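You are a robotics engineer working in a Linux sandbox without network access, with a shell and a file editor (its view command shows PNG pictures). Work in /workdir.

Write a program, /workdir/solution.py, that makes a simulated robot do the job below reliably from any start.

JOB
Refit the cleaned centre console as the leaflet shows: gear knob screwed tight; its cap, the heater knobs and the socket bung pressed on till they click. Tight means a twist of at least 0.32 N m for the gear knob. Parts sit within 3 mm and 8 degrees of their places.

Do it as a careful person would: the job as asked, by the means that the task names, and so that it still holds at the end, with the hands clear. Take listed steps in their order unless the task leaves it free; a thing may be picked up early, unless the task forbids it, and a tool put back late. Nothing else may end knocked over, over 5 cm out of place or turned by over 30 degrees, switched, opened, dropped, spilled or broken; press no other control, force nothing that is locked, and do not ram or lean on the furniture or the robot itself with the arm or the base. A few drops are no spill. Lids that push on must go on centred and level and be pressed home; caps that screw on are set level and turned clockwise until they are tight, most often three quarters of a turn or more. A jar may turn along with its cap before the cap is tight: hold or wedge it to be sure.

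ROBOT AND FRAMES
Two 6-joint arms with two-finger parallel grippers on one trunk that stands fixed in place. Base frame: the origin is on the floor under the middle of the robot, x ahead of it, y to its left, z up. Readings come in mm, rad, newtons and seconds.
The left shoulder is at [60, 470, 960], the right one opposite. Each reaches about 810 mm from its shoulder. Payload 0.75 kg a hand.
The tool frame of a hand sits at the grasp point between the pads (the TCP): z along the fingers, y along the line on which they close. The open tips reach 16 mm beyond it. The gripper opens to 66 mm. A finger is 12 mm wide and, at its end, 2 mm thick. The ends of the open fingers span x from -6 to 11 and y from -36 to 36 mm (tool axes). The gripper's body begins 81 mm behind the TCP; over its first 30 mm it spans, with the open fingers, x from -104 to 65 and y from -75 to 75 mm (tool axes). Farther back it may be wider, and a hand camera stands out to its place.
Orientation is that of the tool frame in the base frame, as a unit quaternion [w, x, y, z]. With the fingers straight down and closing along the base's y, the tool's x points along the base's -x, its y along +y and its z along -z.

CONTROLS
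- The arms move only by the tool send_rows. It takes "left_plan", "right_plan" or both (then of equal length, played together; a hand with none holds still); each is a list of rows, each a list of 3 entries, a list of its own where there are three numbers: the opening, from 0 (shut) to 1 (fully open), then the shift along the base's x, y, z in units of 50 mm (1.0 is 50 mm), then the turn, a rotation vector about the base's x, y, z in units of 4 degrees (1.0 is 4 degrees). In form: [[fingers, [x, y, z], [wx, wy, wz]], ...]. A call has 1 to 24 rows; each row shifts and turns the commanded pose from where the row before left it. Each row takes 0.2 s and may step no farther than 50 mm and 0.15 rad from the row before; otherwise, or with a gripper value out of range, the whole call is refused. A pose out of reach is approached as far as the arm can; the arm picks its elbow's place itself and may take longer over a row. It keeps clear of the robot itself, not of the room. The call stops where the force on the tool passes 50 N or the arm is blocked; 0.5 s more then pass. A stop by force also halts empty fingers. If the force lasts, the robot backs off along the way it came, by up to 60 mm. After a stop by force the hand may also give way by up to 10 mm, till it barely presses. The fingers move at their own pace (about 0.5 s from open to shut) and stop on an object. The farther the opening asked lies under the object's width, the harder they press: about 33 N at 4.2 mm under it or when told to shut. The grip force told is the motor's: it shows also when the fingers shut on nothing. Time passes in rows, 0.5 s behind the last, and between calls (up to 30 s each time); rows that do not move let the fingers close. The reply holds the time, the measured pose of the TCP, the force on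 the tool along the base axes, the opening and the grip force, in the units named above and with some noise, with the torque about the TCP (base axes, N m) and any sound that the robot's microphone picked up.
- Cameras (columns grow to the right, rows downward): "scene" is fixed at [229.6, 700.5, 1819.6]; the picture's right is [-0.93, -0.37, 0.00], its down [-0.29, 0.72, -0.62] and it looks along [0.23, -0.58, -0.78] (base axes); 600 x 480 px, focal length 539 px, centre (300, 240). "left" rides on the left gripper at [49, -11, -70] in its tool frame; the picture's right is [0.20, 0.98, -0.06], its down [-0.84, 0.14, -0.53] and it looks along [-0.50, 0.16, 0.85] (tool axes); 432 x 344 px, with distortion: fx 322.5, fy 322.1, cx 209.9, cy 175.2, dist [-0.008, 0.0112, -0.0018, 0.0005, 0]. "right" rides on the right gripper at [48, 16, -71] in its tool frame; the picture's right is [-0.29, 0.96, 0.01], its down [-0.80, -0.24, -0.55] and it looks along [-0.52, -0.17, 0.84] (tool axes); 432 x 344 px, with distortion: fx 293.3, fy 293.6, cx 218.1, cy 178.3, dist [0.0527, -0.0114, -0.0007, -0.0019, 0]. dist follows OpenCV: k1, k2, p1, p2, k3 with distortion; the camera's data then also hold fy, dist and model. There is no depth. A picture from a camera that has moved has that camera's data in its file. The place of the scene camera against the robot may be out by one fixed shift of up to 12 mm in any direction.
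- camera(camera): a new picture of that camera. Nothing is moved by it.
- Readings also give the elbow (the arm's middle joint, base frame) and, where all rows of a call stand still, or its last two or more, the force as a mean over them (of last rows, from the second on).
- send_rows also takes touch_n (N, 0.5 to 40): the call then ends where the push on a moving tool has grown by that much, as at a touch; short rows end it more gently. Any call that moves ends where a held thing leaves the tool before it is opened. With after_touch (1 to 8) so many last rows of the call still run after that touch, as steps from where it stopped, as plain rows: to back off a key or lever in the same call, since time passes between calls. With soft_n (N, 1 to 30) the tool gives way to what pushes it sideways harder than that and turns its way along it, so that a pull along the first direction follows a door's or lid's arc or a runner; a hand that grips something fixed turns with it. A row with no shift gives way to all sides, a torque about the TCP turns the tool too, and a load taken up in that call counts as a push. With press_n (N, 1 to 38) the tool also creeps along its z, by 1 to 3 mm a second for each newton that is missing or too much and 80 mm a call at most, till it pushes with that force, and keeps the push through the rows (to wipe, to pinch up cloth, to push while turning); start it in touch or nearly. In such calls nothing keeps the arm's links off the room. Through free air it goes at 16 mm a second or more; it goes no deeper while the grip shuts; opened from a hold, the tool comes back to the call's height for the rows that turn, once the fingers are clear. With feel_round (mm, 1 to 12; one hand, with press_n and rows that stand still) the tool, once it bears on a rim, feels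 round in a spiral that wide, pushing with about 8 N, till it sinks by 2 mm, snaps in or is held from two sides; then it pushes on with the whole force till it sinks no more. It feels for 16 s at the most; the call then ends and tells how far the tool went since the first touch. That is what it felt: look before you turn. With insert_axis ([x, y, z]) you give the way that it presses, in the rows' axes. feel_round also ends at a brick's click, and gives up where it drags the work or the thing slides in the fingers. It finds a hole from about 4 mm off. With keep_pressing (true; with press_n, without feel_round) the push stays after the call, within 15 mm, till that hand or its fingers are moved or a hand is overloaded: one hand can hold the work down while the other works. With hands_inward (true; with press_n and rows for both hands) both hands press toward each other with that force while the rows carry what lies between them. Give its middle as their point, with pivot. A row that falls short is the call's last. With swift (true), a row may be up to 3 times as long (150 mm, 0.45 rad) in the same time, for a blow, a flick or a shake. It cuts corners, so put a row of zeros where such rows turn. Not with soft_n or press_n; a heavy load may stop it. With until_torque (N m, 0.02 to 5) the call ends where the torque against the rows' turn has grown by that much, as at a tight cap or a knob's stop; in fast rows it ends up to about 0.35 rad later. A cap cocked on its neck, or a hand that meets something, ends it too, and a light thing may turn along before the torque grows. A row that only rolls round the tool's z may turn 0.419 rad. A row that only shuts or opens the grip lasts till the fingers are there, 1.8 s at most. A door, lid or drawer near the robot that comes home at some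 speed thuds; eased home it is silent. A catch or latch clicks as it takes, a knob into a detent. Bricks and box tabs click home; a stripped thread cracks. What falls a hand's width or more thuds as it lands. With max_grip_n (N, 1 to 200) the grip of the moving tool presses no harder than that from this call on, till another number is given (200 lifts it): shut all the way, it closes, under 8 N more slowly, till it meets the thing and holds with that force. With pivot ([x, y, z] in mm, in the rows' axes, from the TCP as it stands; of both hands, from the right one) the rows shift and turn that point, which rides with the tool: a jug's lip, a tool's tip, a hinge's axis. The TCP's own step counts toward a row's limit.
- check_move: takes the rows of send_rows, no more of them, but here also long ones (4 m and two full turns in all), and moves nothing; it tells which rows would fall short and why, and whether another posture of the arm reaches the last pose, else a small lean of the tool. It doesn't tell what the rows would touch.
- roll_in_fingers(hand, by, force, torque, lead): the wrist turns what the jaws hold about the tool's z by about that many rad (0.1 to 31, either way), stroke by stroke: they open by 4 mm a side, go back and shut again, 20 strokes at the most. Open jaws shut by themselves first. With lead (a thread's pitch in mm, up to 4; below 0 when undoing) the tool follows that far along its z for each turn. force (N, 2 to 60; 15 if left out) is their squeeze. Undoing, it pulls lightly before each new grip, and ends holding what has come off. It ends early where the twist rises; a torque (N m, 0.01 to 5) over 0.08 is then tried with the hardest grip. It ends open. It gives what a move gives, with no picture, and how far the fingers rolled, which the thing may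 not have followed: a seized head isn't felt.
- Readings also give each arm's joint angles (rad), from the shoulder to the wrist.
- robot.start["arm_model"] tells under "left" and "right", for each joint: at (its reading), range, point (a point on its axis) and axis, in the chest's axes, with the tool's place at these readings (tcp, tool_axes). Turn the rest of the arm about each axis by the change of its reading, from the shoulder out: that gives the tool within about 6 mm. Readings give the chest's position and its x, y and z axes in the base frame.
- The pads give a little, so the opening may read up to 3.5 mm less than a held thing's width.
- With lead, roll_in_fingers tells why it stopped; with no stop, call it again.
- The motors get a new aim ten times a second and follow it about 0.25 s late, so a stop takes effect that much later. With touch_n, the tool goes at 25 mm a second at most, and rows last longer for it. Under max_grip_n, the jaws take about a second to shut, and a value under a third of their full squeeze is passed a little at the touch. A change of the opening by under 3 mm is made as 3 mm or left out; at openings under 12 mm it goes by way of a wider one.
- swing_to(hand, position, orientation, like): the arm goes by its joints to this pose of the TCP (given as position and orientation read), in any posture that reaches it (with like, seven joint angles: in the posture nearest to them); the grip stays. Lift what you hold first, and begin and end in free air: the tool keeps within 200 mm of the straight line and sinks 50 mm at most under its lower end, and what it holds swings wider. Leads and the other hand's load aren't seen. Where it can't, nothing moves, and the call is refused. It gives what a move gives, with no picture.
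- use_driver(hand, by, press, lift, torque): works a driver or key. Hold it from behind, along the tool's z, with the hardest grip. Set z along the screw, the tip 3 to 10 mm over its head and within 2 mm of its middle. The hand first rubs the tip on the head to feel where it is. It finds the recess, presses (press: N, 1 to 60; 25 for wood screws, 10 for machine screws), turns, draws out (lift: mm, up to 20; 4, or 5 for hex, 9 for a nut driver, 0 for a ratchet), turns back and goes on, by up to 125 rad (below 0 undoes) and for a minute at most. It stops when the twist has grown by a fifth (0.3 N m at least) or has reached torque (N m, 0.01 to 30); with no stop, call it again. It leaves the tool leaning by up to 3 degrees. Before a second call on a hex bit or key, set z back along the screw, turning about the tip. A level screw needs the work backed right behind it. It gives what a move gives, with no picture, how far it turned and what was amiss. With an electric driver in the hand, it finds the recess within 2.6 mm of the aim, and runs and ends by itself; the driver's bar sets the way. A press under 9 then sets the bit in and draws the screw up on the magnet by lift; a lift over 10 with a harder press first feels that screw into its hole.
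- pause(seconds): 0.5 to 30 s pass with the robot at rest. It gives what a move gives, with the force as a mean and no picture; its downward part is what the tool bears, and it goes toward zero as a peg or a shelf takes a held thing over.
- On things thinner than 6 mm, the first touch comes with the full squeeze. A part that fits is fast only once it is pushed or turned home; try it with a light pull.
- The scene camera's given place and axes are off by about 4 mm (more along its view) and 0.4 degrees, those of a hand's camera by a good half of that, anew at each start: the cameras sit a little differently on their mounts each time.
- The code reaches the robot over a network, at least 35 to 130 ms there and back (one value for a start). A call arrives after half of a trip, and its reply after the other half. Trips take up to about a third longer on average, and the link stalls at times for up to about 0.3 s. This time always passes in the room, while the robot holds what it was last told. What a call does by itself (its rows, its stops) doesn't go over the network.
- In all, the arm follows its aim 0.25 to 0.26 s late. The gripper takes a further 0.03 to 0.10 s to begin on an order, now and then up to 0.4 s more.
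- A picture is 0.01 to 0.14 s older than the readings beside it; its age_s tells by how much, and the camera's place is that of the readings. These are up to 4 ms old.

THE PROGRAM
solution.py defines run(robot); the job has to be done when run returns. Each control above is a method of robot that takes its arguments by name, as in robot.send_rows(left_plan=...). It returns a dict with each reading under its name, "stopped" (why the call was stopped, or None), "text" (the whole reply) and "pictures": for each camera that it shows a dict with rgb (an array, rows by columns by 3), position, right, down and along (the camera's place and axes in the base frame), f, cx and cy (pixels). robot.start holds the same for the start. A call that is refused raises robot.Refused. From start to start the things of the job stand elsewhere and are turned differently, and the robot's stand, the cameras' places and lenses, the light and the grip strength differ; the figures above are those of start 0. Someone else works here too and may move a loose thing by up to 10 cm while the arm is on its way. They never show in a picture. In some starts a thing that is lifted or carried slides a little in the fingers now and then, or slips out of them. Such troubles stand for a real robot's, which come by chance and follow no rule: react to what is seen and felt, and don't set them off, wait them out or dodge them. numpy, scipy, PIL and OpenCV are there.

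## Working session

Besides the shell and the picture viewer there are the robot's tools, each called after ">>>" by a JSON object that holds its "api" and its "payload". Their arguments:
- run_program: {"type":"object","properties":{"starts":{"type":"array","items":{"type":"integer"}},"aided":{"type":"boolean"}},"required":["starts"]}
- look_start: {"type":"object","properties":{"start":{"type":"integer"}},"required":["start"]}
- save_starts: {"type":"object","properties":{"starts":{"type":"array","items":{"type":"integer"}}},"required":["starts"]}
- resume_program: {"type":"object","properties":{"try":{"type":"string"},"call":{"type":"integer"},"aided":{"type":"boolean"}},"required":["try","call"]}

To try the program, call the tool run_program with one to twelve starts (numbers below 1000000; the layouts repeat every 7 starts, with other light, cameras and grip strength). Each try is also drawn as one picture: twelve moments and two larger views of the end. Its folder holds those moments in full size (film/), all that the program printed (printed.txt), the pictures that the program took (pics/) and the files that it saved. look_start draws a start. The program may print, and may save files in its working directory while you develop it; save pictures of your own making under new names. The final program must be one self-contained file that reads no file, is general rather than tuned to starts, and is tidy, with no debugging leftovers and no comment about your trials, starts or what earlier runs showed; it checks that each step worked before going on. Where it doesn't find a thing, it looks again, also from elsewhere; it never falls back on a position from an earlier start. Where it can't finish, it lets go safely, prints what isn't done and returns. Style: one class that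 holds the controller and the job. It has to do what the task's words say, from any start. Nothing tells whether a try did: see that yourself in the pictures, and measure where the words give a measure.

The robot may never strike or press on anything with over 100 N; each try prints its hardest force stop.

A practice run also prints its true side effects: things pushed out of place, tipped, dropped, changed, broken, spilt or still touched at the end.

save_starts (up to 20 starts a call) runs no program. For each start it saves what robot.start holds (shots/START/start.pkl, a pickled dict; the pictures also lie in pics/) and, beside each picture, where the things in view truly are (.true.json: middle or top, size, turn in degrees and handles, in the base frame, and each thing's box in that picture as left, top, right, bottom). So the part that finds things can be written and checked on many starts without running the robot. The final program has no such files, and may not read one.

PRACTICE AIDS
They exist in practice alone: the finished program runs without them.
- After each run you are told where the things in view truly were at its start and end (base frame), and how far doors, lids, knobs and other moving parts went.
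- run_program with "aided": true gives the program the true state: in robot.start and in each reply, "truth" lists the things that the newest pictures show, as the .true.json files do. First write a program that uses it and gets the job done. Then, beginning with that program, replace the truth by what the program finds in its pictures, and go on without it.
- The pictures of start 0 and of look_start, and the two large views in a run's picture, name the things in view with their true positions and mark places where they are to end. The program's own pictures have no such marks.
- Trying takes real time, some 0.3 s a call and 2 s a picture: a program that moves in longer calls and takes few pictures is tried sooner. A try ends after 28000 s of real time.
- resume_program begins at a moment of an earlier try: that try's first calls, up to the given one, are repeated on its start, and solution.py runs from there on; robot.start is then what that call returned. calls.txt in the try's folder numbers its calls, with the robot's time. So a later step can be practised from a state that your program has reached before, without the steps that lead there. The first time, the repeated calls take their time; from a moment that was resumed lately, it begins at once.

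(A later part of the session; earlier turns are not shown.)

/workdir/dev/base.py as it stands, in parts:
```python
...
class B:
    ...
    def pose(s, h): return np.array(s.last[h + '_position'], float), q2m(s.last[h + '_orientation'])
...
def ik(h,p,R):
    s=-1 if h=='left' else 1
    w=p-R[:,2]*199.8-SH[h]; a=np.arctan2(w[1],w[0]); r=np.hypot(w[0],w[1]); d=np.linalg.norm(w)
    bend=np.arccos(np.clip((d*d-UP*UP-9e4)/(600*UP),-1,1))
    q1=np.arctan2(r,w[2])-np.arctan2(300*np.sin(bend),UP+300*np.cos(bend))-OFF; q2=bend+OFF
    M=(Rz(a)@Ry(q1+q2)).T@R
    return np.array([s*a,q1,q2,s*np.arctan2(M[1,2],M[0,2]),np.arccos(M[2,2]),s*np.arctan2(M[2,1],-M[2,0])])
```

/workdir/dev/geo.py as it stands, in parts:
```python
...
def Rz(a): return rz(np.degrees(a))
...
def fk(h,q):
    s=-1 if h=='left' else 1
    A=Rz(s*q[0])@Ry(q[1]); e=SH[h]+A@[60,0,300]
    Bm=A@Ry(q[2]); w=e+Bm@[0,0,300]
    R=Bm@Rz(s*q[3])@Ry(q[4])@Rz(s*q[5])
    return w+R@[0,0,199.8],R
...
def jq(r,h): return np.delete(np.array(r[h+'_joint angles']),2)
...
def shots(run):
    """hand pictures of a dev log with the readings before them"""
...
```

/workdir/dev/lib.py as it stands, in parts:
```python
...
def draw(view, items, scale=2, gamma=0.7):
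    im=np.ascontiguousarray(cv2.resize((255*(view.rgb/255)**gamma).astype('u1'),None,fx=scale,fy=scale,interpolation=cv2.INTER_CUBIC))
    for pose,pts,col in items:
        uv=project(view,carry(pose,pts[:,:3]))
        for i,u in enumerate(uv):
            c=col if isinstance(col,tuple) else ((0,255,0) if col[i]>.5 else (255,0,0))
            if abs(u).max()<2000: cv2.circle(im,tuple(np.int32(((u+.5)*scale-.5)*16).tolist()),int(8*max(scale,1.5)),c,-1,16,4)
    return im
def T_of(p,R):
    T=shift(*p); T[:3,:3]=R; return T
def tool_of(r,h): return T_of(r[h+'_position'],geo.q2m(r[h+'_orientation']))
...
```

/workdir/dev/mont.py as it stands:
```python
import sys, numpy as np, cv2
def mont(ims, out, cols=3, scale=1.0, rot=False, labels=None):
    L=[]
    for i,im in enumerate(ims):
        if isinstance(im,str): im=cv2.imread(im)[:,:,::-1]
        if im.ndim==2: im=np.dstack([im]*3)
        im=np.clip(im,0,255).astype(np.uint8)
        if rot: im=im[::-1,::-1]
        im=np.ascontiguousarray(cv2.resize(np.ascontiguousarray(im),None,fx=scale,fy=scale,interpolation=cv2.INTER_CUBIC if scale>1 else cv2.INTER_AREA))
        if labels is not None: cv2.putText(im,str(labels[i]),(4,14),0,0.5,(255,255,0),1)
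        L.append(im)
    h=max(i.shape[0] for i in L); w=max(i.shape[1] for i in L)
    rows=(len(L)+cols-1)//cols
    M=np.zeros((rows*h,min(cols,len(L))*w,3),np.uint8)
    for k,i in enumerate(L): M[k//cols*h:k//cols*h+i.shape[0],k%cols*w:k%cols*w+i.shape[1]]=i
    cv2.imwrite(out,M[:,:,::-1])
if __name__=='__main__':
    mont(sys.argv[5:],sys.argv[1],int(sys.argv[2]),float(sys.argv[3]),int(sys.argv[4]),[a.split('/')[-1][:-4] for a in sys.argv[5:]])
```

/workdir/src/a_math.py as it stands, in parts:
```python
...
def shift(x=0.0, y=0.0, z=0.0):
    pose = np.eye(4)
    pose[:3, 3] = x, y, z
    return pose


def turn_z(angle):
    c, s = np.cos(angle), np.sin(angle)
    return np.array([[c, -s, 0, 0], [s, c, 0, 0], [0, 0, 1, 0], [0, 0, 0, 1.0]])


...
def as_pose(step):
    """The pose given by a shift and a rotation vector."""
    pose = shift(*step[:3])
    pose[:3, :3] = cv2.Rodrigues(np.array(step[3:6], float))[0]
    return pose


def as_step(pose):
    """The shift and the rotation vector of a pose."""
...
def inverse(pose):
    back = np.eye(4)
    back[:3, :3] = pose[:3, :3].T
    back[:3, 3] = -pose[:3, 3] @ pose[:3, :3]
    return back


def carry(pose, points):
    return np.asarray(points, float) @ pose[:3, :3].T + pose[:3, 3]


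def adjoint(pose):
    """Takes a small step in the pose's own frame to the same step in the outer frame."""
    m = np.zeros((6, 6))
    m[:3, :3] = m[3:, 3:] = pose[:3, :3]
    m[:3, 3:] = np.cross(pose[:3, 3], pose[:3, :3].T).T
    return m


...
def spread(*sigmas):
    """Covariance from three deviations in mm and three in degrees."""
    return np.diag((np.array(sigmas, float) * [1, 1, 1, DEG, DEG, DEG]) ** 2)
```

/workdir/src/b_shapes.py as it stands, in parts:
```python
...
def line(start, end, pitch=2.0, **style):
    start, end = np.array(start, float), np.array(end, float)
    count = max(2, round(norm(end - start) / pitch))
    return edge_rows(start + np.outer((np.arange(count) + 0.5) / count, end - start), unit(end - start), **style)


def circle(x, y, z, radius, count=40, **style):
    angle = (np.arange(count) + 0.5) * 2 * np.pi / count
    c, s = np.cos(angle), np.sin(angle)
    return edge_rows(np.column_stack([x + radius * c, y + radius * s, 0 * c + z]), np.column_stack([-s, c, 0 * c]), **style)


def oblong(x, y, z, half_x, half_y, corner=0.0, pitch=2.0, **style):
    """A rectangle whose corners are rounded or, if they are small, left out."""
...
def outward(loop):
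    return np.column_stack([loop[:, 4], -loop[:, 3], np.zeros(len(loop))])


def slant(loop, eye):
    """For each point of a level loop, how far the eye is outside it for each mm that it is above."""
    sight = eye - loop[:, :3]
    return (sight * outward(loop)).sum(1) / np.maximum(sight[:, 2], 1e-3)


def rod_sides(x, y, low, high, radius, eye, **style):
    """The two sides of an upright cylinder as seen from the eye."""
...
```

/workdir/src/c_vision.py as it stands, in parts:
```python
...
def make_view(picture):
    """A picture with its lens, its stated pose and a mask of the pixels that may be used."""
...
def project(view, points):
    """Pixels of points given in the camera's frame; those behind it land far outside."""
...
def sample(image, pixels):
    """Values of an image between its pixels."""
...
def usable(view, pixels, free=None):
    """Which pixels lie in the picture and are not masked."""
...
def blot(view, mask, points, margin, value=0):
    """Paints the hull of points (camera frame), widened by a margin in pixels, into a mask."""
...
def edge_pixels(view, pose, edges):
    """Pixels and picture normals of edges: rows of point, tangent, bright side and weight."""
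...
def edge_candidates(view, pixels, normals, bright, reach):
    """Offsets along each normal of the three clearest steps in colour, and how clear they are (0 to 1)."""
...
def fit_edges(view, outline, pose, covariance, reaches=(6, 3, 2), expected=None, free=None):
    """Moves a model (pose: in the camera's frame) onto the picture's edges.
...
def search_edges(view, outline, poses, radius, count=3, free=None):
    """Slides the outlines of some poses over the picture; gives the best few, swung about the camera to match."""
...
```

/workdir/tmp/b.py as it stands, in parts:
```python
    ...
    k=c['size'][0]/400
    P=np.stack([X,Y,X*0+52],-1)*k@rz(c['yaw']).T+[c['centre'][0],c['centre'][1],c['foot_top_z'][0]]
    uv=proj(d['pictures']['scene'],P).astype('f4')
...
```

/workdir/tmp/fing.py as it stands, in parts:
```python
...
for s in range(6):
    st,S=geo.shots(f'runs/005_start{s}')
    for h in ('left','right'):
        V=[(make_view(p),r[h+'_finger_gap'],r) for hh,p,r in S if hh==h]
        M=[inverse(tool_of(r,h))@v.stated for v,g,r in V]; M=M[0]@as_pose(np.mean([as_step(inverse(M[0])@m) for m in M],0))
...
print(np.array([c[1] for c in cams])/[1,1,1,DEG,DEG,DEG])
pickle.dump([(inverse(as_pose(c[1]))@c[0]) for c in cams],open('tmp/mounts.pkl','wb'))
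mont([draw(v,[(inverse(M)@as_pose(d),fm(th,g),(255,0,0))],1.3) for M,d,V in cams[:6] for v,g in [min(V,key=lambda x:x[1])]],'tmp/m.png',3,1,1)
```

View /workdir/tmp/m.png

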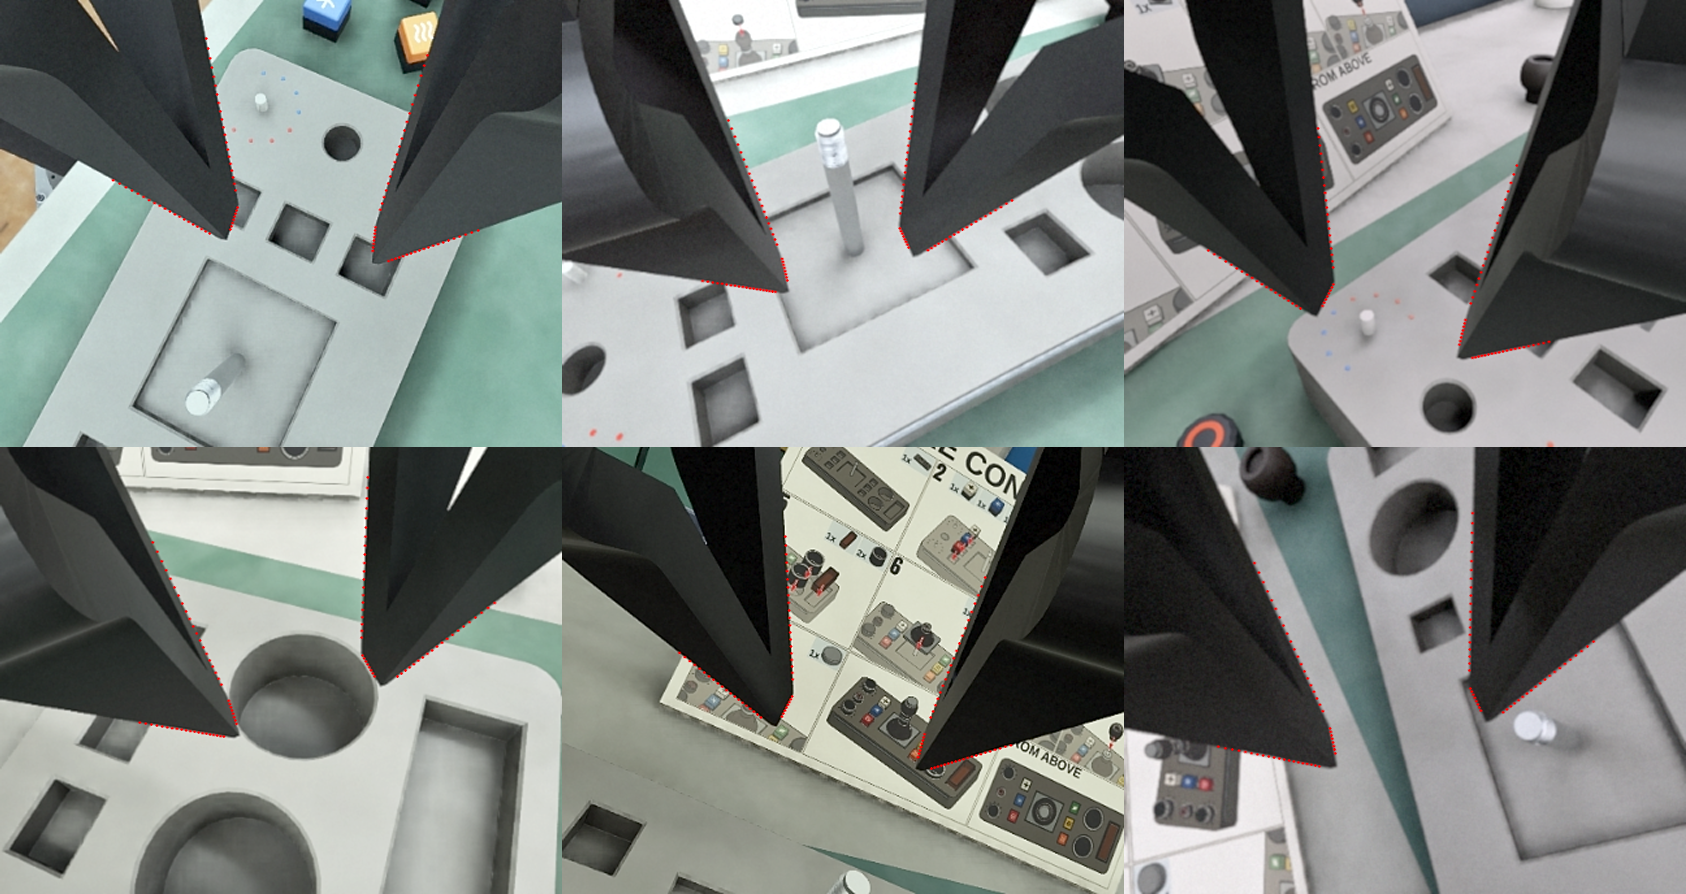

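```bash
cd /workdir; cat >> src/b_shapes.py <<'EOF'
def finger_outline(gap):
    """The outline of both fingers in the tool's frame, as the hand's camera sees it."""
    lines = (((-14.5, 3.46, -20), (-3.15, 0.33, 12)), ((-0.95, -0.07, 16), (5.25, -0.07, 16)),
             ((8.66, 3.25, 13), (13.53, 13.74, -11)))
    return np.vstack([line(*((x, side * (gap / 2 + y), z) for x, y, z in ends), pitch=1.2, bright=side)
                      for side in (-1, 1) for ends in lines])


def finger_hulls(gap):
    """Convex pieces in the tool's frame that cover the fingers and their feet."""
    finger = [(-1.73, 0, 16), (8.05, 0, 16), (8.05, 1.95, 16), (-1.73, 1.95, 16), (-31, 8, -66), (-31, 38, -66),
              (19, 5.2, -38), (19, 25.6, -38), (19, 8, -66), (19, 38, -66)]
    foot = [(x, y, z) for x, z in ((14, -26), (25, -33), (31, -45), (31, -62), (0, -62)) for y in (5, 30)]
    return [(np.array(piece, float) + [0, gap / 2, 0]) * [1, side, 1] for side in (-1, 1) for piece in (finger, foot)]


EOF
cat > tmp/cons.py <<'EOF'
import sys; sys.path.insert(0,'dev')
from lib import *
names='hx hy rc sockx sockr fx rx sy shx shy gx ghx ghy cx cy cr ox ohx ohy ch lr lh spx spy spr sph'.split()
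th=np.array([199.5,79,14,-169,9.5,-112,41.5,42,11.3,13.3,-35,42.5,38.5,104.5,38,29,169.5,17.3,50.3,1.0,5,66,-169,50.5,3,12.]); th0=th.copy()
def cm(th,eye):
    p=Record(**dict(zip(names,th))); q=Record(**dict(zip(names,th0)))
    def ob(x,y,hx,hy,hx0,hy0,pitch,**k):
        r=oblong(0,0,0,hx0,hy0,1.5,pitch,**k); r[:,0]=r[:,0]*hx/hx0+x; r[:,1]=r[:,1]*hy/hy0+y; return r
    H=[circle(p.sockx,0,0,p.sockr,24,bright=-1),ob(p.gx,0,p.ghx,p.ghy,q.ghx,q.ghy,4,bright=-1,weight=.5),ob(p.ox,0,p.ohx,p.ohy,q.ohx,q.ohy,4,bright=-1)]
    H+=[ob(x,y*p.sy,p.shx,p.shy,q.shx,q.shy,3,bright=-1) for x in (p.fx,p.rx) for y in (-1,0,1)]+[circle(p.cx,y*p.cy,0,p.cr,48,bright=-1) for y in (-1,1)]
    H=np.vstack(H); up=np.clip((slant(H,eye)-1)*1e3,0,1)
    H[:,2]-=p.ch*(1-up); H[:,:3]+=outward(H)*p.ch*up[:,None]
    O=oblong(0,0,0,q.hx,q.hy,14,5,weight=.5); arc=np.abs(O[:,3]*O[:,4])>1e-6
    O[arc,:3]+=(p.rc-14)*(outward(O[arc])-np.sign(O[arc,:3])); O[:,:2]+=np.sign(O[:,:2])*[p.hx-q.hx,p.hy-q.hy]
    O[:,6]=slant(O,eye)>0.1
    Lv=rod_sides(p.gx,0,10,48,p.lr,eye,weight=.5); top=circle(p.gx,0,p.lh,p.lr-.8,12,weight=.5)
    S=[rod_sides(p.spx,y*p.spy,3,10,p.spr,eye,weight=.5) for y in (-1,1)]+[circle(p.spx,y*p.spy,p.sph,p.spr-.4,10,weight=.5,bright=1) for y in (-1,1)]
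    return np.vstack([H,O,Lv,top]+S)
mounts=pickle.load(open('tmp/mounts.pkl','rb')); F=[]; ims=[]
t0=time.time()
for s in range(6):
    st,S=geo.shots(f'runs/005_start{s}'); c=st['truth'][0]; k=c['size'][0]/400
    C=shift(*c['centre'][:2],c['foot_top_z'][0]+52*k)@turn_z(c['yaw']*DEG)
    for h,p,r in S:
        v=make_view(p); M=mounts[2*s+(h=='right')]
        for pts in finger_hulls(r[h+'_finger_gap']): blot(v,v.free,carry(inverse(M),pts),4)
        P=inverse(tool_of(r,h)@M)@C; sc=np.array([k]*3+[1]*5)
        o=lambda e: cm(th,e/k)*sc
        A=adjoint(inverse(P)@inverse(M)); cov=A@spread(8,8,8,4,4,4)@A.T
        cands=search_edges(v,o,[turn_z(a*DEG)@shift(z=z)@P for a in (-4,0,4) for z in (-8,0,8)],50,4)
        f=max((fit_edges(v,o,q,cov,(10,6,3,2),P) for q in cands),key=lambda f:f.count)
        F.append(Record(s=s,h=h,v=v,r=r,M=M,C=C,k=k,f=f,pose=f.pose))
print(time.time()-t0, np.sort([round(x.f.support,2) for x in F])[::8])
G=[x for x in F if x.f.support>.55 and x.f.count>100]
for it in range(4):
    Hs=np.diag(1/np.r_[[2.]*len(th)]**2); Hs[0,0]=1e6; gs=Hs@(th-th0); rr=[]
    for x in G:
        sc=np.array([x.k]*3+[1]*5); x.f=fit_edges(x.v,lambda e: cm(th,e/x.k)*sc,x.pose,spread(8,8,8,4,4,4),(3,2)); x.pose=x.f.pose
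        eye=inverse(x.pose)[:3,3]/x.k; e=cm(th,eye)*sc; px,n=edge_pixels(x.v,x.pose,e); w,c=edge_candidates(x.v,px,n,e[:,6],4 if it<2 else 2); ok=usable(x.v,px)&(c[:,0]>.3)
        res=lambda z: (((project(x.v,carry(x.pose@as_pose(z[-6:]),cm(z[:-6],eye)[:,:3]*x.k))-px)*n).sum(1)-w[:,0])[ok]
        z=np.r_[th,np.zeros(6)]; r=res(z); J=np.array([(res(z+1e-5*d)-r)/1e-5 for d in np.eye(len(z))]).T
        wt=c[ok,0]/(1+(r/.7)**2)*(np.abs(J[:,:-6]).max(1)<20); H=J.T@(J*wt[:,None]); g=J.T@(wt*r); K=H[:-6,-6:]@np.linalg.inv(H[-6:,-6:])
        Hs+=H[:-6,:-6]-K@H[-6:,:-6]; gs+=g[:-6]-K@g[-6:]; rr.append(r)
    th=th-1.3*np.linalg.solve(Hs,gs); print(np.median(abs(np.concatenate(rr))),dict(zip(names,th.round(2).tolist())))
pickle.dump([Record(s=x.s,h=x.h,r={k:v for k,v in x.r.items() if k!='truth'},M=x.M,C=x.C,k=x.k,pose=x.pose,info=x.f.info) for x in G],open('tmp/cons.pkl','wb'))
F.sort(key=lambda x:x.f.support)
for x in F[:3]+F[40::30][:6]:
    x.v.rgb[x.v.free==0,2]=120
    ims.append(draw(x.v,[(x.pose,x.f.edges,x.f.on_edge)] if x.f.count else [],1.3))
mont(ims,'tmp/m.png',3,1,1)
EOF
time python3 tmp/cons.py
```

```text
39.11951780319214 [0.67 0.74 0.78 0.79 0.8  0.81 0.82 0.83 0.84 0.84 0.85 0.86 0.86 0.87 0.87 0.88 0.88 0.89 0.89 0.9  0.91 0.92 0.93 0.94]
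0.30469415336847305 {'hx': 199.5, 'hy': 79.79, 'rc': 14.47, 'sockx': -167.47, 'sockr': 10.27, 'fx': -111.64, 'rx': 42.28, 'sy': 41.97, 'shx': 11.56, 'shy': 13.55, 'gx': -34.71, 'ghx': 43.08, 'ghy': 39.04, 'cx': 105.08, 'cy': 37.92, 'cr': 29.32, 'ox': 169.84, 'ohx': 17.7, 'ohy': 50.59, 'ch': 1.29, 'lr': 4.95, 'lh': 66.09, 'spx': -167.62, 'spy': 49.96, 'spr': 3.1, 'sph': 10.85}
0.1701590120792389 {'hx': 199.5, 'hy': 79.8, 'rc': 14.38, 'sockx': -167.6, 'sockr': 10.26, 'fx': -111.65, 'rx': 42.18, 'sy': 41.97, 'shx': 11.54, 'shy': 13.53, 'gx': -34.76, 'ghx': 43.08, 'ghy': 39.05, 'cx': 104.97, 'cy': 37.94, 'cr': 29.3, 'ox': 169.71, 'ohx': 17.71, 'ohy': 50.56, 'ch': 1.21, 'lr': 4.94, 'lh': 66.19, 'spx': -167.61, 'spy': 49.92, 'spr': 3.2, 'sph': 11.09}
0.16247954964637756 {'hx': 199.5, 'hy': 79.74, 'rc': 14.33, 'sockx': -167.6, 'sockr': 10.26, 'fx': -111.66, 'rx': 42.17, 'sy': 41.97, 'shx': 11.54, 'shy': 13.53, 'gx': -34.77, 'ghx': 43.08, 'ghy': 39.05, 'cx': 104.98, 'cy': 37.94, 'cr': 29.31, 'ox': 169.73, 'ohx': 17.72, 'ohy': 50.58, 'ch': 1.27, 'lr': 4.93, 'lh': 66.15, 'spx': -167.61, 'spy': 49.9, 'spr': 3.23, 'sph': 11.09}
0.1599401831626892 {'hx': 199.5, 'hy': 79.73, 'rc': 14.32, 'sockx': -167.6, 'sockr': 10.26, 'fx': -111.66, 'rx': 42.17, 'sy': 41.97, 'shx': 11.54, 'shy': 13.53, 'gx': -34.78, 'ghx': 43.08, 'ghy': 39.05, 'cx': 104.98, 'cy': 37.94, 'cr': 29.31, 'ox': 169.73, 'ohx': 17.73, 'ohy': 50.58, 'ch': 1.28, 'lr': 4.93, 'lh': 66.17, 'spx': -167.61, 'spy': 49.9, 'spr': 3.24, 'sph': 11.09}
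real	1m19.278s
user	1m11.814s
sys	0m5.010s
```

View /workdir/tmp/m.png

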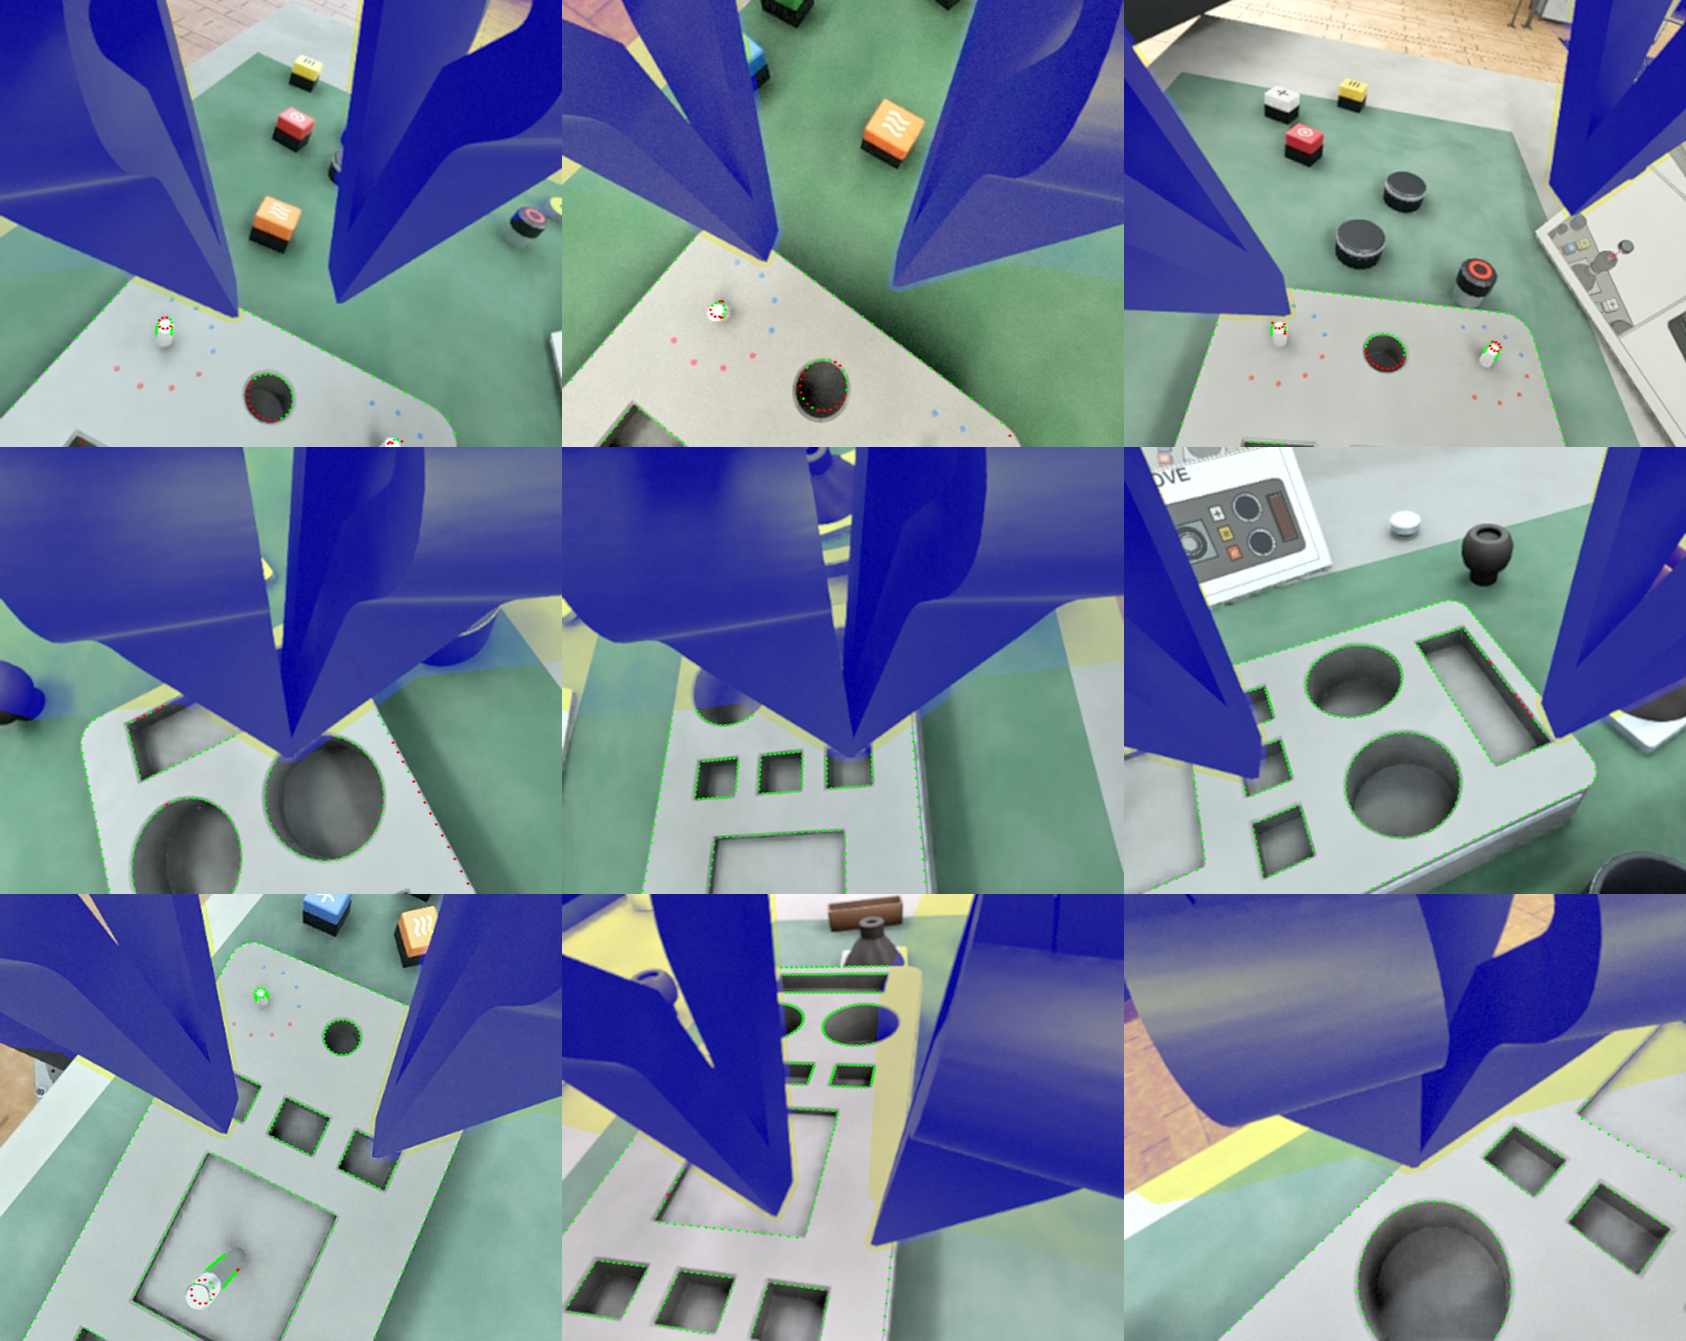

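```bash
cd /workdir; cat > tmp/err.py <<'EOF'
import sys; sys.path.insert(0,'dev')
from lib import *
G=pickle.load(open('tmp/cons.pkl','rb'))
def FK(h,q): return T_of(*geo.fk(h,q))
def grav(h,q):
    # potential-like features: heights of elbow, wrist, tool com
    def U(q):
        p,R=geo.fk(h,q); w=p-200*R[:,2]; return np.array([np.cos(q[1]+geo.OFF)*306,w[2],R[2,2]*100,R[2,0]*100])/100
    return np.array([(U(q+1e-5*e)-U(q))/1e-5 for e in np.eye(6)])
for s in (0,1):
  for h in ('left','right'):
    X=[x for x in G if x.s==s and x.h==h][:9]
    for x in X:
        T=x.C@inverse(x.pose)@inverse(x.M); R=tool_of(x.r,h); q=geo.jq(x.r,h)
        A=geo.Rz(q[0]*(1 if h=='right' else -1))
        if s==0 or h=='left': print(s,h[0],(T[:3,3]-R[:3,3])@A,(R[:3,:3]@as_step(inverse(R)@T)[3:])@A/DEG,q)
EOF
python3 tmp/err.py | sed 's/  */ /g'
cat > tmp/b.py <<'EOF'
import sys; sys.path.insert(0,'dev')
from lib import *
G=pickle.load(open('tmp/cons.pkl','rb')); ims=[]
X,Y=np.meshgrid(np.arange(-205,-130,.2),np.arange(85,-85,-.2))
for s in (0,1,3,5):
    st,S=geo.shots(f'runs/005_start{s}'); acc=[]
    for h,p,r in S:
        x=[x for x in G if x.s==s and x.r['clock']==r['clock']]
        if not x: continue
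        x=x[0]; v=make_view(p)
        for pts in finger_hulls(r[h+'_finger_gap']): blot(v,v.free,carry(inverse(x.M),pts),4)
        uv=project(v,carry(x.pose,np.stack([X,Y,0*X],-1)*x.k/1.0025)); im=sample(v.rgb,uv); im[~usable(v,uv)]=np.nan
        if h=='left': acc.append(im)
    im=np.nan_to_num(np.nanmedian(acc,0)); ims.append(im)
    m=(abs(im[...,0]-im[...,2]-np.median(im[...,0]-im[...,2]))>35).astype('u1'); n,l,stt,c=cv2.connectedComponentsWithStats(m)
    if s<2: print([(round(np.hypot(-205+.2*a+168,(85-.2*b)-50*np.sign(85-.2*b)),1),round(np.degrees(np.arctan2((85-.2*b)-50*np.sign(85-.2*b),-205+.2*a+168))),round(.2*np.sqrt(ar/np.pi),1)) for (a,b),ar in zip(c.tolist(),stt[:,4].tolist()) if 30<ar<300].__repr__().replace('np.float64',''))
mont(ims,'tmp/m.png',4,.8)
EOF
python3 tmp/b.py 2>&1 | grep -v -i nan
```

```text
0 l [-1.04 -0.23 7.19] [ 0.38 0.04 -2.14] [ 0.66 0.56 1.25 0.02 1.13 -0.02]
0 l [-0.66 0.01 7.24] [-0.22 -0.2 -2.33] [ 0.69 0.8 0.87 0.04 1.47 -1.31]
0 l [-0.96 0.34 7.24] [ 0.31 -0.05 -2.12] [ 0.78 0.58 1.27 -0.01 1.01 0.76]
0 l [-0.05 0.36 7.02] [ 0.79 0.22 -2.05] [ 0.83 0.76 0.87 -0.04 1.12 0.74]
0 l [-0.46 0.1 7.37] [-0.02 -0.04 -2.18] [0.74 0.84 0.86 0. 1.37 0.27]
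0 l [0.06 0.19 7.24] [ 0.3 0.13 -2.2 ] [ 0.84 0.75 0.85 -0. 1.34 0.32]
0 l [-1. 0.29 7.07] [ 0.19 0.1 -2.25] [ 0.7 0.76 1.02 -0.08 1.2 -1.93]
0 l [0.01 0.53 7.47] [ 1.04 -0.03 -1.93] [0.72 0.85 0.72 0.05 1.09 0.55]
0 l [0.24 0.37 7.58] [ 0.71 -0.44 -2.08] [ 0.69 0.86 0.64 0.15 1.29 -2.11]
0 r [-1.04 -1.06 7.91] [ 1.99 -0.28 -7.18] [ 0.66 0.77 0.72 -0.05 1.56 0.43]
0 r [ 0.15 -0.71 7.51] [-0.19 -0.1 -7.12] [ 0.59 0.93 0.67 -0.05 1.71 -2.38]
0 r [-0.35 -1.1 7.57] [ 2.93 -0.17 -7.19] [ 0.63 0.62 1.01 -0.07 1.28 -0.22]
0 r [-0.95 -0.76 6.84] [ 2.92 -0.18 -7.12] [ 0.68 0.76 0.91 -0.04 1.21 0.29]
0 r [-1.22 -0.1 7.65] [ 2.4 0.12 -7.29] [ 0.81 0.94 0.63 -0.01 1.39 0.64]
0 r [-0.87 -0.79 7.66] [ 1.32 -0.05 -7.46] [ 0.59 0.75 0.96 -0.03 1.44 -0.05]
0 r [-0.61 -1.13 7.59] [ 4.25 0.16 -6.8 ] [ 0.77 0.74 0.91 -0.03 1.06 0.34]
0 r [-1.27 -0.24 8.31] [ 1.48 0.52 -7.31] [ 0.85 0.93 0.62 0.01 1.52 -0.58]
0 r [-0.23 -1.5 7.1 ] [ 4.08 -0.5 -7.04] [ 0.55 0.45 1.51 -0.11 0.78 0.79]
1 l [ 0.42 -1.26 2.05] [ 4.03 1.87 -1.63] [ 0.9 0.83 0.85 0.07 0.87 -1.98]
1 l [-0.27 1.86 5.19] [ 3.58 1.86 -2. ] [0.89 0.76 1. 0.04 1.14 0.63]
1 l [-1.91 2.78 5.55] [ 3.14 1.59 -1.59] [ 0.96 0.93 0.69 0.06 1.21 -0.04]
1 l [-0.9 2.19 5.48] [ 3.89 1.94 -1.77] [ 0.77 0.83 0.88 0.08 1.38 -0.24]
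1 l [0.18 2.78 5.49] [ 3.7 2. -1.18] [0.94 0.83 0.77 0.01 1.36 0.65]
1 l [0.41 1.99 6.11] [ 3.79 1.96 -2.04] [ 0.97 0.71 1.13 -0.04 1.07 0.07]
1 l [-0.53 3.1 5.58] [ 3.8 2.04 -1.18] [ 0.97 0.97 0.6 0.01 1.43 -0.47]
1 l [0.11 3.01 6.85] [ 3.83 2. -1.84] [ 0.94 0.68 1.1 -0.06 1.25 -0.08]
1 l [1.14 0.37 4.35] [ 3.77 2.12 -1.31] [1. 0.91 0.7 0.01 0.96 0.73]
[((21.5), 106, (1.3)), ((21.4), 74, (1.5)), ((21.4), 138, (1.3)), ((21.3), 42, (1.5)), ((21.0), 9, (1.5)), ((21.2), 171, (1.3)), ((21.0), -156, (1.3)), ((20.9), -24, (1.5)), ((21.1), 106, (1.4)), ((21.0), 74, (1.5)), ((21.0), 139, (1.4)), ((21.0), 41, (1.4)), ((21.1), 172, (1.4)), ((21.1), 8, (1.4)), ((21.2), -155, (1.4)), ((21.1), -25, (1.4))]
[((21.3), 74, (1.2)), ((21.3), 106, (1.0)), ((21.3), 138, (1.2)), ((21.2), 42, (1.3)), ((21.1), 9, (1.2)), ((21.1), 171, (1.1)), ((20.9), -24, (1.2)), ((20.9), -156, (1.1)), ((21.2), 74, (1.4)), ((21.1), 106, (1.3)), ((21.0), 139, (1.3)), ((21.1), 41, (1.3)), ((21.0), 172, (1.4)), ((21.1), 8, (1.4)), ((21.0), -155, (1.4)), ((21.1), -24, (1.4))]
```

View /workdir/tmp/m.png

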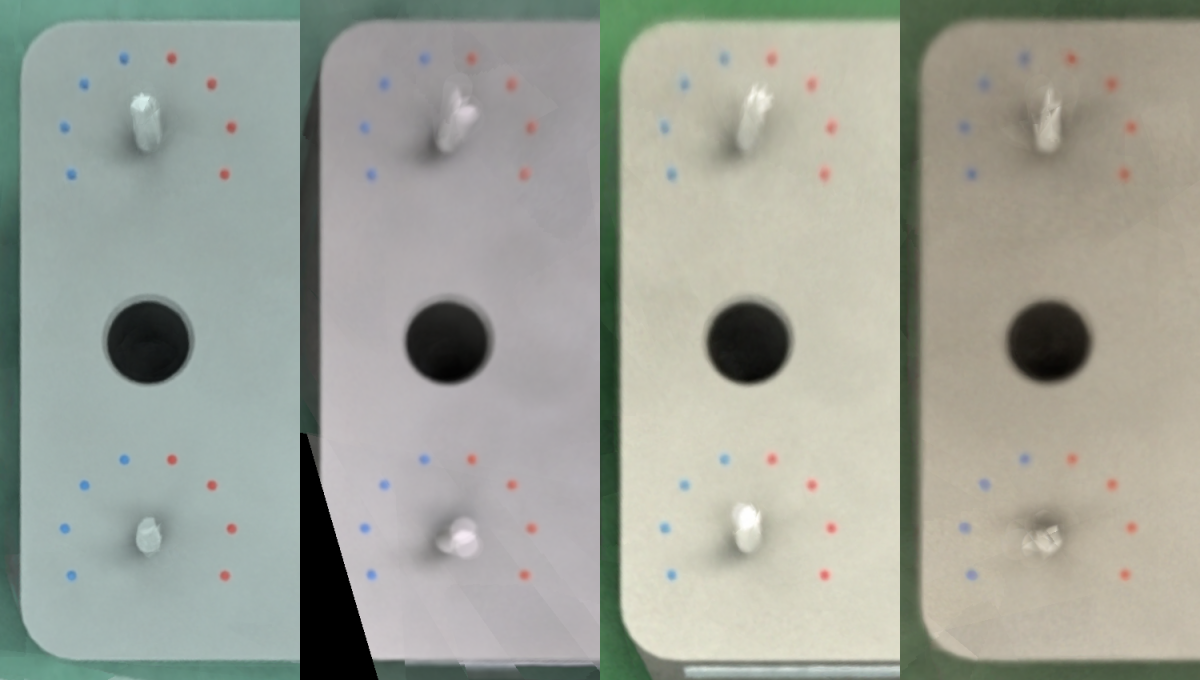

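```bash
cd /workdir; cat > tmp/err2.py <<'EOF'
exec(open('tmp/err.py').read().split('for s in (0,1)')[0])
def model(x,a,kind):
    h=x.h; R=tool_of(x.r,h); q=geo.ik(h,R[:3,3],R[:3,:3]); g=grav(h,q)
    dq=a[:6]*DEG+DEG*np.array([0,a[6]*g[1,1]/6,a[7]*g[2,1]/3,a[8]*g[3,2],a[9]*g[4,2],0])
    return shift(*a[10:13])@FK(h,q+dq)@shift(*a[13:16])
for kind,sd in (('joint',[3]*6+[1e-3]*10),('+grav',[3]*6+[1]*4+[1e-3]*6),('+base',[3]*6+[1]*4+[10]*3+[1e-3]*3),('+tool',[3]*6+[1]*4+[10]*6)):
  print(kind)
  for s in range(6):
    X=[x for x in G if x.s==s]
    def raw(z):
        out=[]
        for x in X:
            P=x.pose.copy(); P[:3,3]*=1.0025+z[-1]*.002
            T=x.C@shift(*z[-5:-2]*.4)@turn_z(z[-2]*.3*DEG)@inverse(P)@inverse(x.M)
            out.append(as_step(inverse(model(x,z[16*(x.h=='right'):][:16]*sd,kind))@T)/[1,1,1,DEG,DEG,DEG])
        return np.array(out)
    r=gn(lambda z: np.r_[z,(raw(z)/[.4,.4,.4,.15,.15,.15]).ravel()],np.zeros(37),37,2,2)
    E=raw(r.x); print(s,np.sqrt((E**2).mean(0)),r.x[-5:])
    if kind in('+grav','+tool'):
        for i in (0,16): print('    ',(r.x[i:i+16]*sd)[:10 if kind=='+grav' else 16].round(1))
EOF
python3 tmp/err2.py | sed 's/  */ /g'
```

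```text
joint
0 [0.53 0.36 0.34 0.11 0.14 0.07] [-1.63 -2.53 -2.52 -0.65 -2.36]
1 [1.27 0.97 0.76 0.17 0.14 0.08] [-4.53 1.59 -1.22 -0.22 -1.21]
2 [0.72 0.58 0.64 0.19 0.22 0.1 ] [-0.14 -3.8 -2.56 0.87 0.23]
3 [0.47 0.64 0.9 0.16 0.17 0.09] [-2.47 0.5 -1.09 1.71 -1.39]
4 [0.56 0.46 0.38 0.16 0.21 0.12] [-1.47 1.44 0.36 0.22 -0.85]
5 [0.66 0.71 0.66 0.19 0.2 0.1 ] [ 2.02 -3.6 -3.44 1.02 -0.44]
+grav
0 [0.51 0.36 0.27 0.12 0.15 0.07] [-1.67 -2.79 -2.31 -0.62 -2.14]
 [-0.1 -1.1 0.7 0.2 0.7 -2.6 -0.5 0.8 -0.4 0.1]
 [-0.3 -0.8 0.1 1.2 0.9 7.1 -0.4 0.5 0.1 0.1]
1 [1.09 0.88 0.5 0.19 0.16 0.09] [-4.04 1.37 -0.74 -0.07 -0.94]
 [ 0.9 1.1 -2.4 -3.7 4.1 -0.5 0.1 0.8 -0.5 0.4]
 [-0.2 -2.8 0.8 2.2 -2.8 3.7 -1.1 -1. -0.4 0.6]
2 [0.62 0.54 0.63 0.19 0.22 0.1 ] [-0.18 -3.76 -2.57 0.91 0.27]
 [-0.7 -0.2 -0. 2. 2.5 -0.2 -0. 1.2 -0.3 0. ]
 [ 0.3 -0.3 -0.2 -1.4 2.8 -0.5 -0.7 1.5 0.5 0.1]
3 [0.4 0.54 0.72 0.19 0.16 0.1 ] [-2.05 -0.09 -0.55 1.6 -1.1 ]
 [-1.9 -1. -1. 4.5 3.2 3. -0.8 0.3 -0.9 0.1]
 [ 0. -1.7 0.2 0.7 -0.8 -1.7 -0.8 -0.3 -0.6 0.2]
4 [0.49 0.43 0.36 0.15 0.2 0.12] [-0.99 1.11 0.47 0.35 -1.01]
 [-0.7 -1.3 0.4 2.2 0.6 -0.7 -0.6 0.5 -0.1 -0.1]
 [-1.5 -1.5 0.2 4.7 -0.7 0.6 0.1 -0.9 -0.4 -0.6]
5 [0.63 0.66 0.44 0.19 0.21 0.1 ] [ 1.94 -3.81 -2.86 1. -0.27]
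 [ 0.5 -1.3 0.6 -0.7 0.8 2.2 -1.1 1.1 0.2 -0.2]
 [ 1.3 0.2 0.1 -4.1 2.5 1.4 -0.7 2.1 0.3 -0. ]
+base
0 [0.32 0.25 0.19 0.11 0.14 0.07] [-0.02 0. -0.07 -0.18 -1.64]
1 [0.35 0.3 0.49 0.18 0.12 0.05] [-0.03 0.03 -0.07 0.01 -0.34]
2 [0.34 0.43 0.44 0.21 0.18 0.08] [ 0.01 -0.03 -0.06 0.18 -0.01]
3 [0.23 0.54 0.68 0.17 0.17 0.09] [ 0.02 -0. -0.04 0.43 -0.33]
4 [0.38 0.31 0.36 0.14 0.2 0.12] [ 0. 0.02 -0.02 0.19 -0.62]
5 [0.27 0.29 0.36 0.17 0.17 0.07] [ 0.03 -0.01 -0.06 0.11 0.47]
+tool
0 [0.32 0.18 0.18 0.11 0.13 0.07] [-0.02 -0. -0.07 -0.21 -1.43]
 [-0.3 -0.2 0.4 0.3 -0.4 -2.7 0.1 -0.2 -0.1 -0.1 -1.3 -1.9 9.1 0. 0.1 0.9]
 [-0.1 -0.4 0.3 1.2 0. 7.3 -0.1 -0.1 0.2 -0.2 2.6 -2.6 9.4 0.3 -0.4 3. ]
1 [0.35 0.28 0.49 0.18 0.11 0.05] [-0.03 0.02 -0.08 0.04 0.11]
 [ 0.9 0.6 -0.3 -3.8 1.7 -0.2 0.2 -0.2 -0.6 0.1 2.7 -3.9 11.7 -0. -0.3 0.9]
 [-0.3 -0.2 0.1 2.3 -2.9 3.5 -0. 0. 0. 0. -6.7 -4.9 8.3 0.2 0.1 1. ]
2 [0.33 0.43 0.44 0.21 0.18 0.08] [ 0.02 -0.03 -0.04 0.19 -0.32]
 [-0.4 0.2 0.3 2. 1.4 -0.2 0.4 0.3 0.1 0. 5.1 1.3 6.1 -0.2 0.1 -0.7]
 [ 0.2 0.1 -0.6 -1.4 1.8 -0.5 0. -0.2 0.8 0.1 2.1 2.9 4.8 0. -0.1 -1. ]
3 [0.24 0.44 0.67 0.16 0.17 0.1 ] [ 0.02 -0.01 -0.05 0.48 -0.04]
 [-1. -1. 0.6 4.3 1.9 3.4 -0.5 0.1 -0.5 0.2 8.7 5.1 6.9 0.3 -0.4 0.4]
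 [-0.4 -0.1 -0.1 0.8 -1.2 -1.8 -0.1 0.2 -0.2 -0.1 -5.4 0.1 6.2 0.1 0.1 1.3]
4 [0.36 0.28 0.36 0.14 0.2 0.12] [ 0. 0.02 -0.02 0.19 -0.09]
 [-0.5 -0.3 0.2 2.2 0.3 -0.5 -0. 0.5 0.2 0.1 -0.2 2.2 3.3 0.3 -0.1 -1. ]
 [-1.7 -0.5 -0.1 4.8 -0.2 0.5 0.2 0.1 -0.3 -0.3 -4.9 -0.9 1.7 -0. -0.1 0.2]
5 [0.26 0.24 0.36 0.17 0.17 0.07] [ 0.03 -0. -0.08 0.12 0.42]
 [ 0.4 0.4 -0.3 -0.6 -0.1 1.9 -0.1 0.1 -0.1 -0.4 0.5 1.8 10.1 0. -0.1 1.4]
 [ 1. 0.6 -0.6 -4.1 1.2 1.4 -0.1 -0.1 -0.3 -0.4 0.7 4.6 8.7 -0.1 -0.2 1.3]
```

```bash
cd /workdir; cat > tmp/b.py <<'EOF'
import sys; sys.path.insert(0,'dev')
from lib import *
ims=[]
for n,(x,y),r in [('049_left',(238,170),66),('052_left',(240,200),56),('054_left',(222,148),56),('045_left',(266,42),42),('045_left',(112,262),50),('025_right',(206,200),56),('029_right',(213,218),70),('016_right',(190,178),95),('018_right',(187,175),92),('021_right',(205,190),112)]:
    im=cv2.imread(f'runs/004_start0/pics/{n}.png')[::-1,::-1,::-1][max(y-r,0):y+r,x-r:x+r]
    g=0.55 if n[:3] not in('025','052') else 1.2
    ims.append(cv2.resize((255*(im/255)**g).astype('u1'),(380,380),interpolation=cv2.INTER_CUBIC))
mont(ims,'tmp/m.png',5)
EOF
python3 tmp/b.py
```

```text
(no output)
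```

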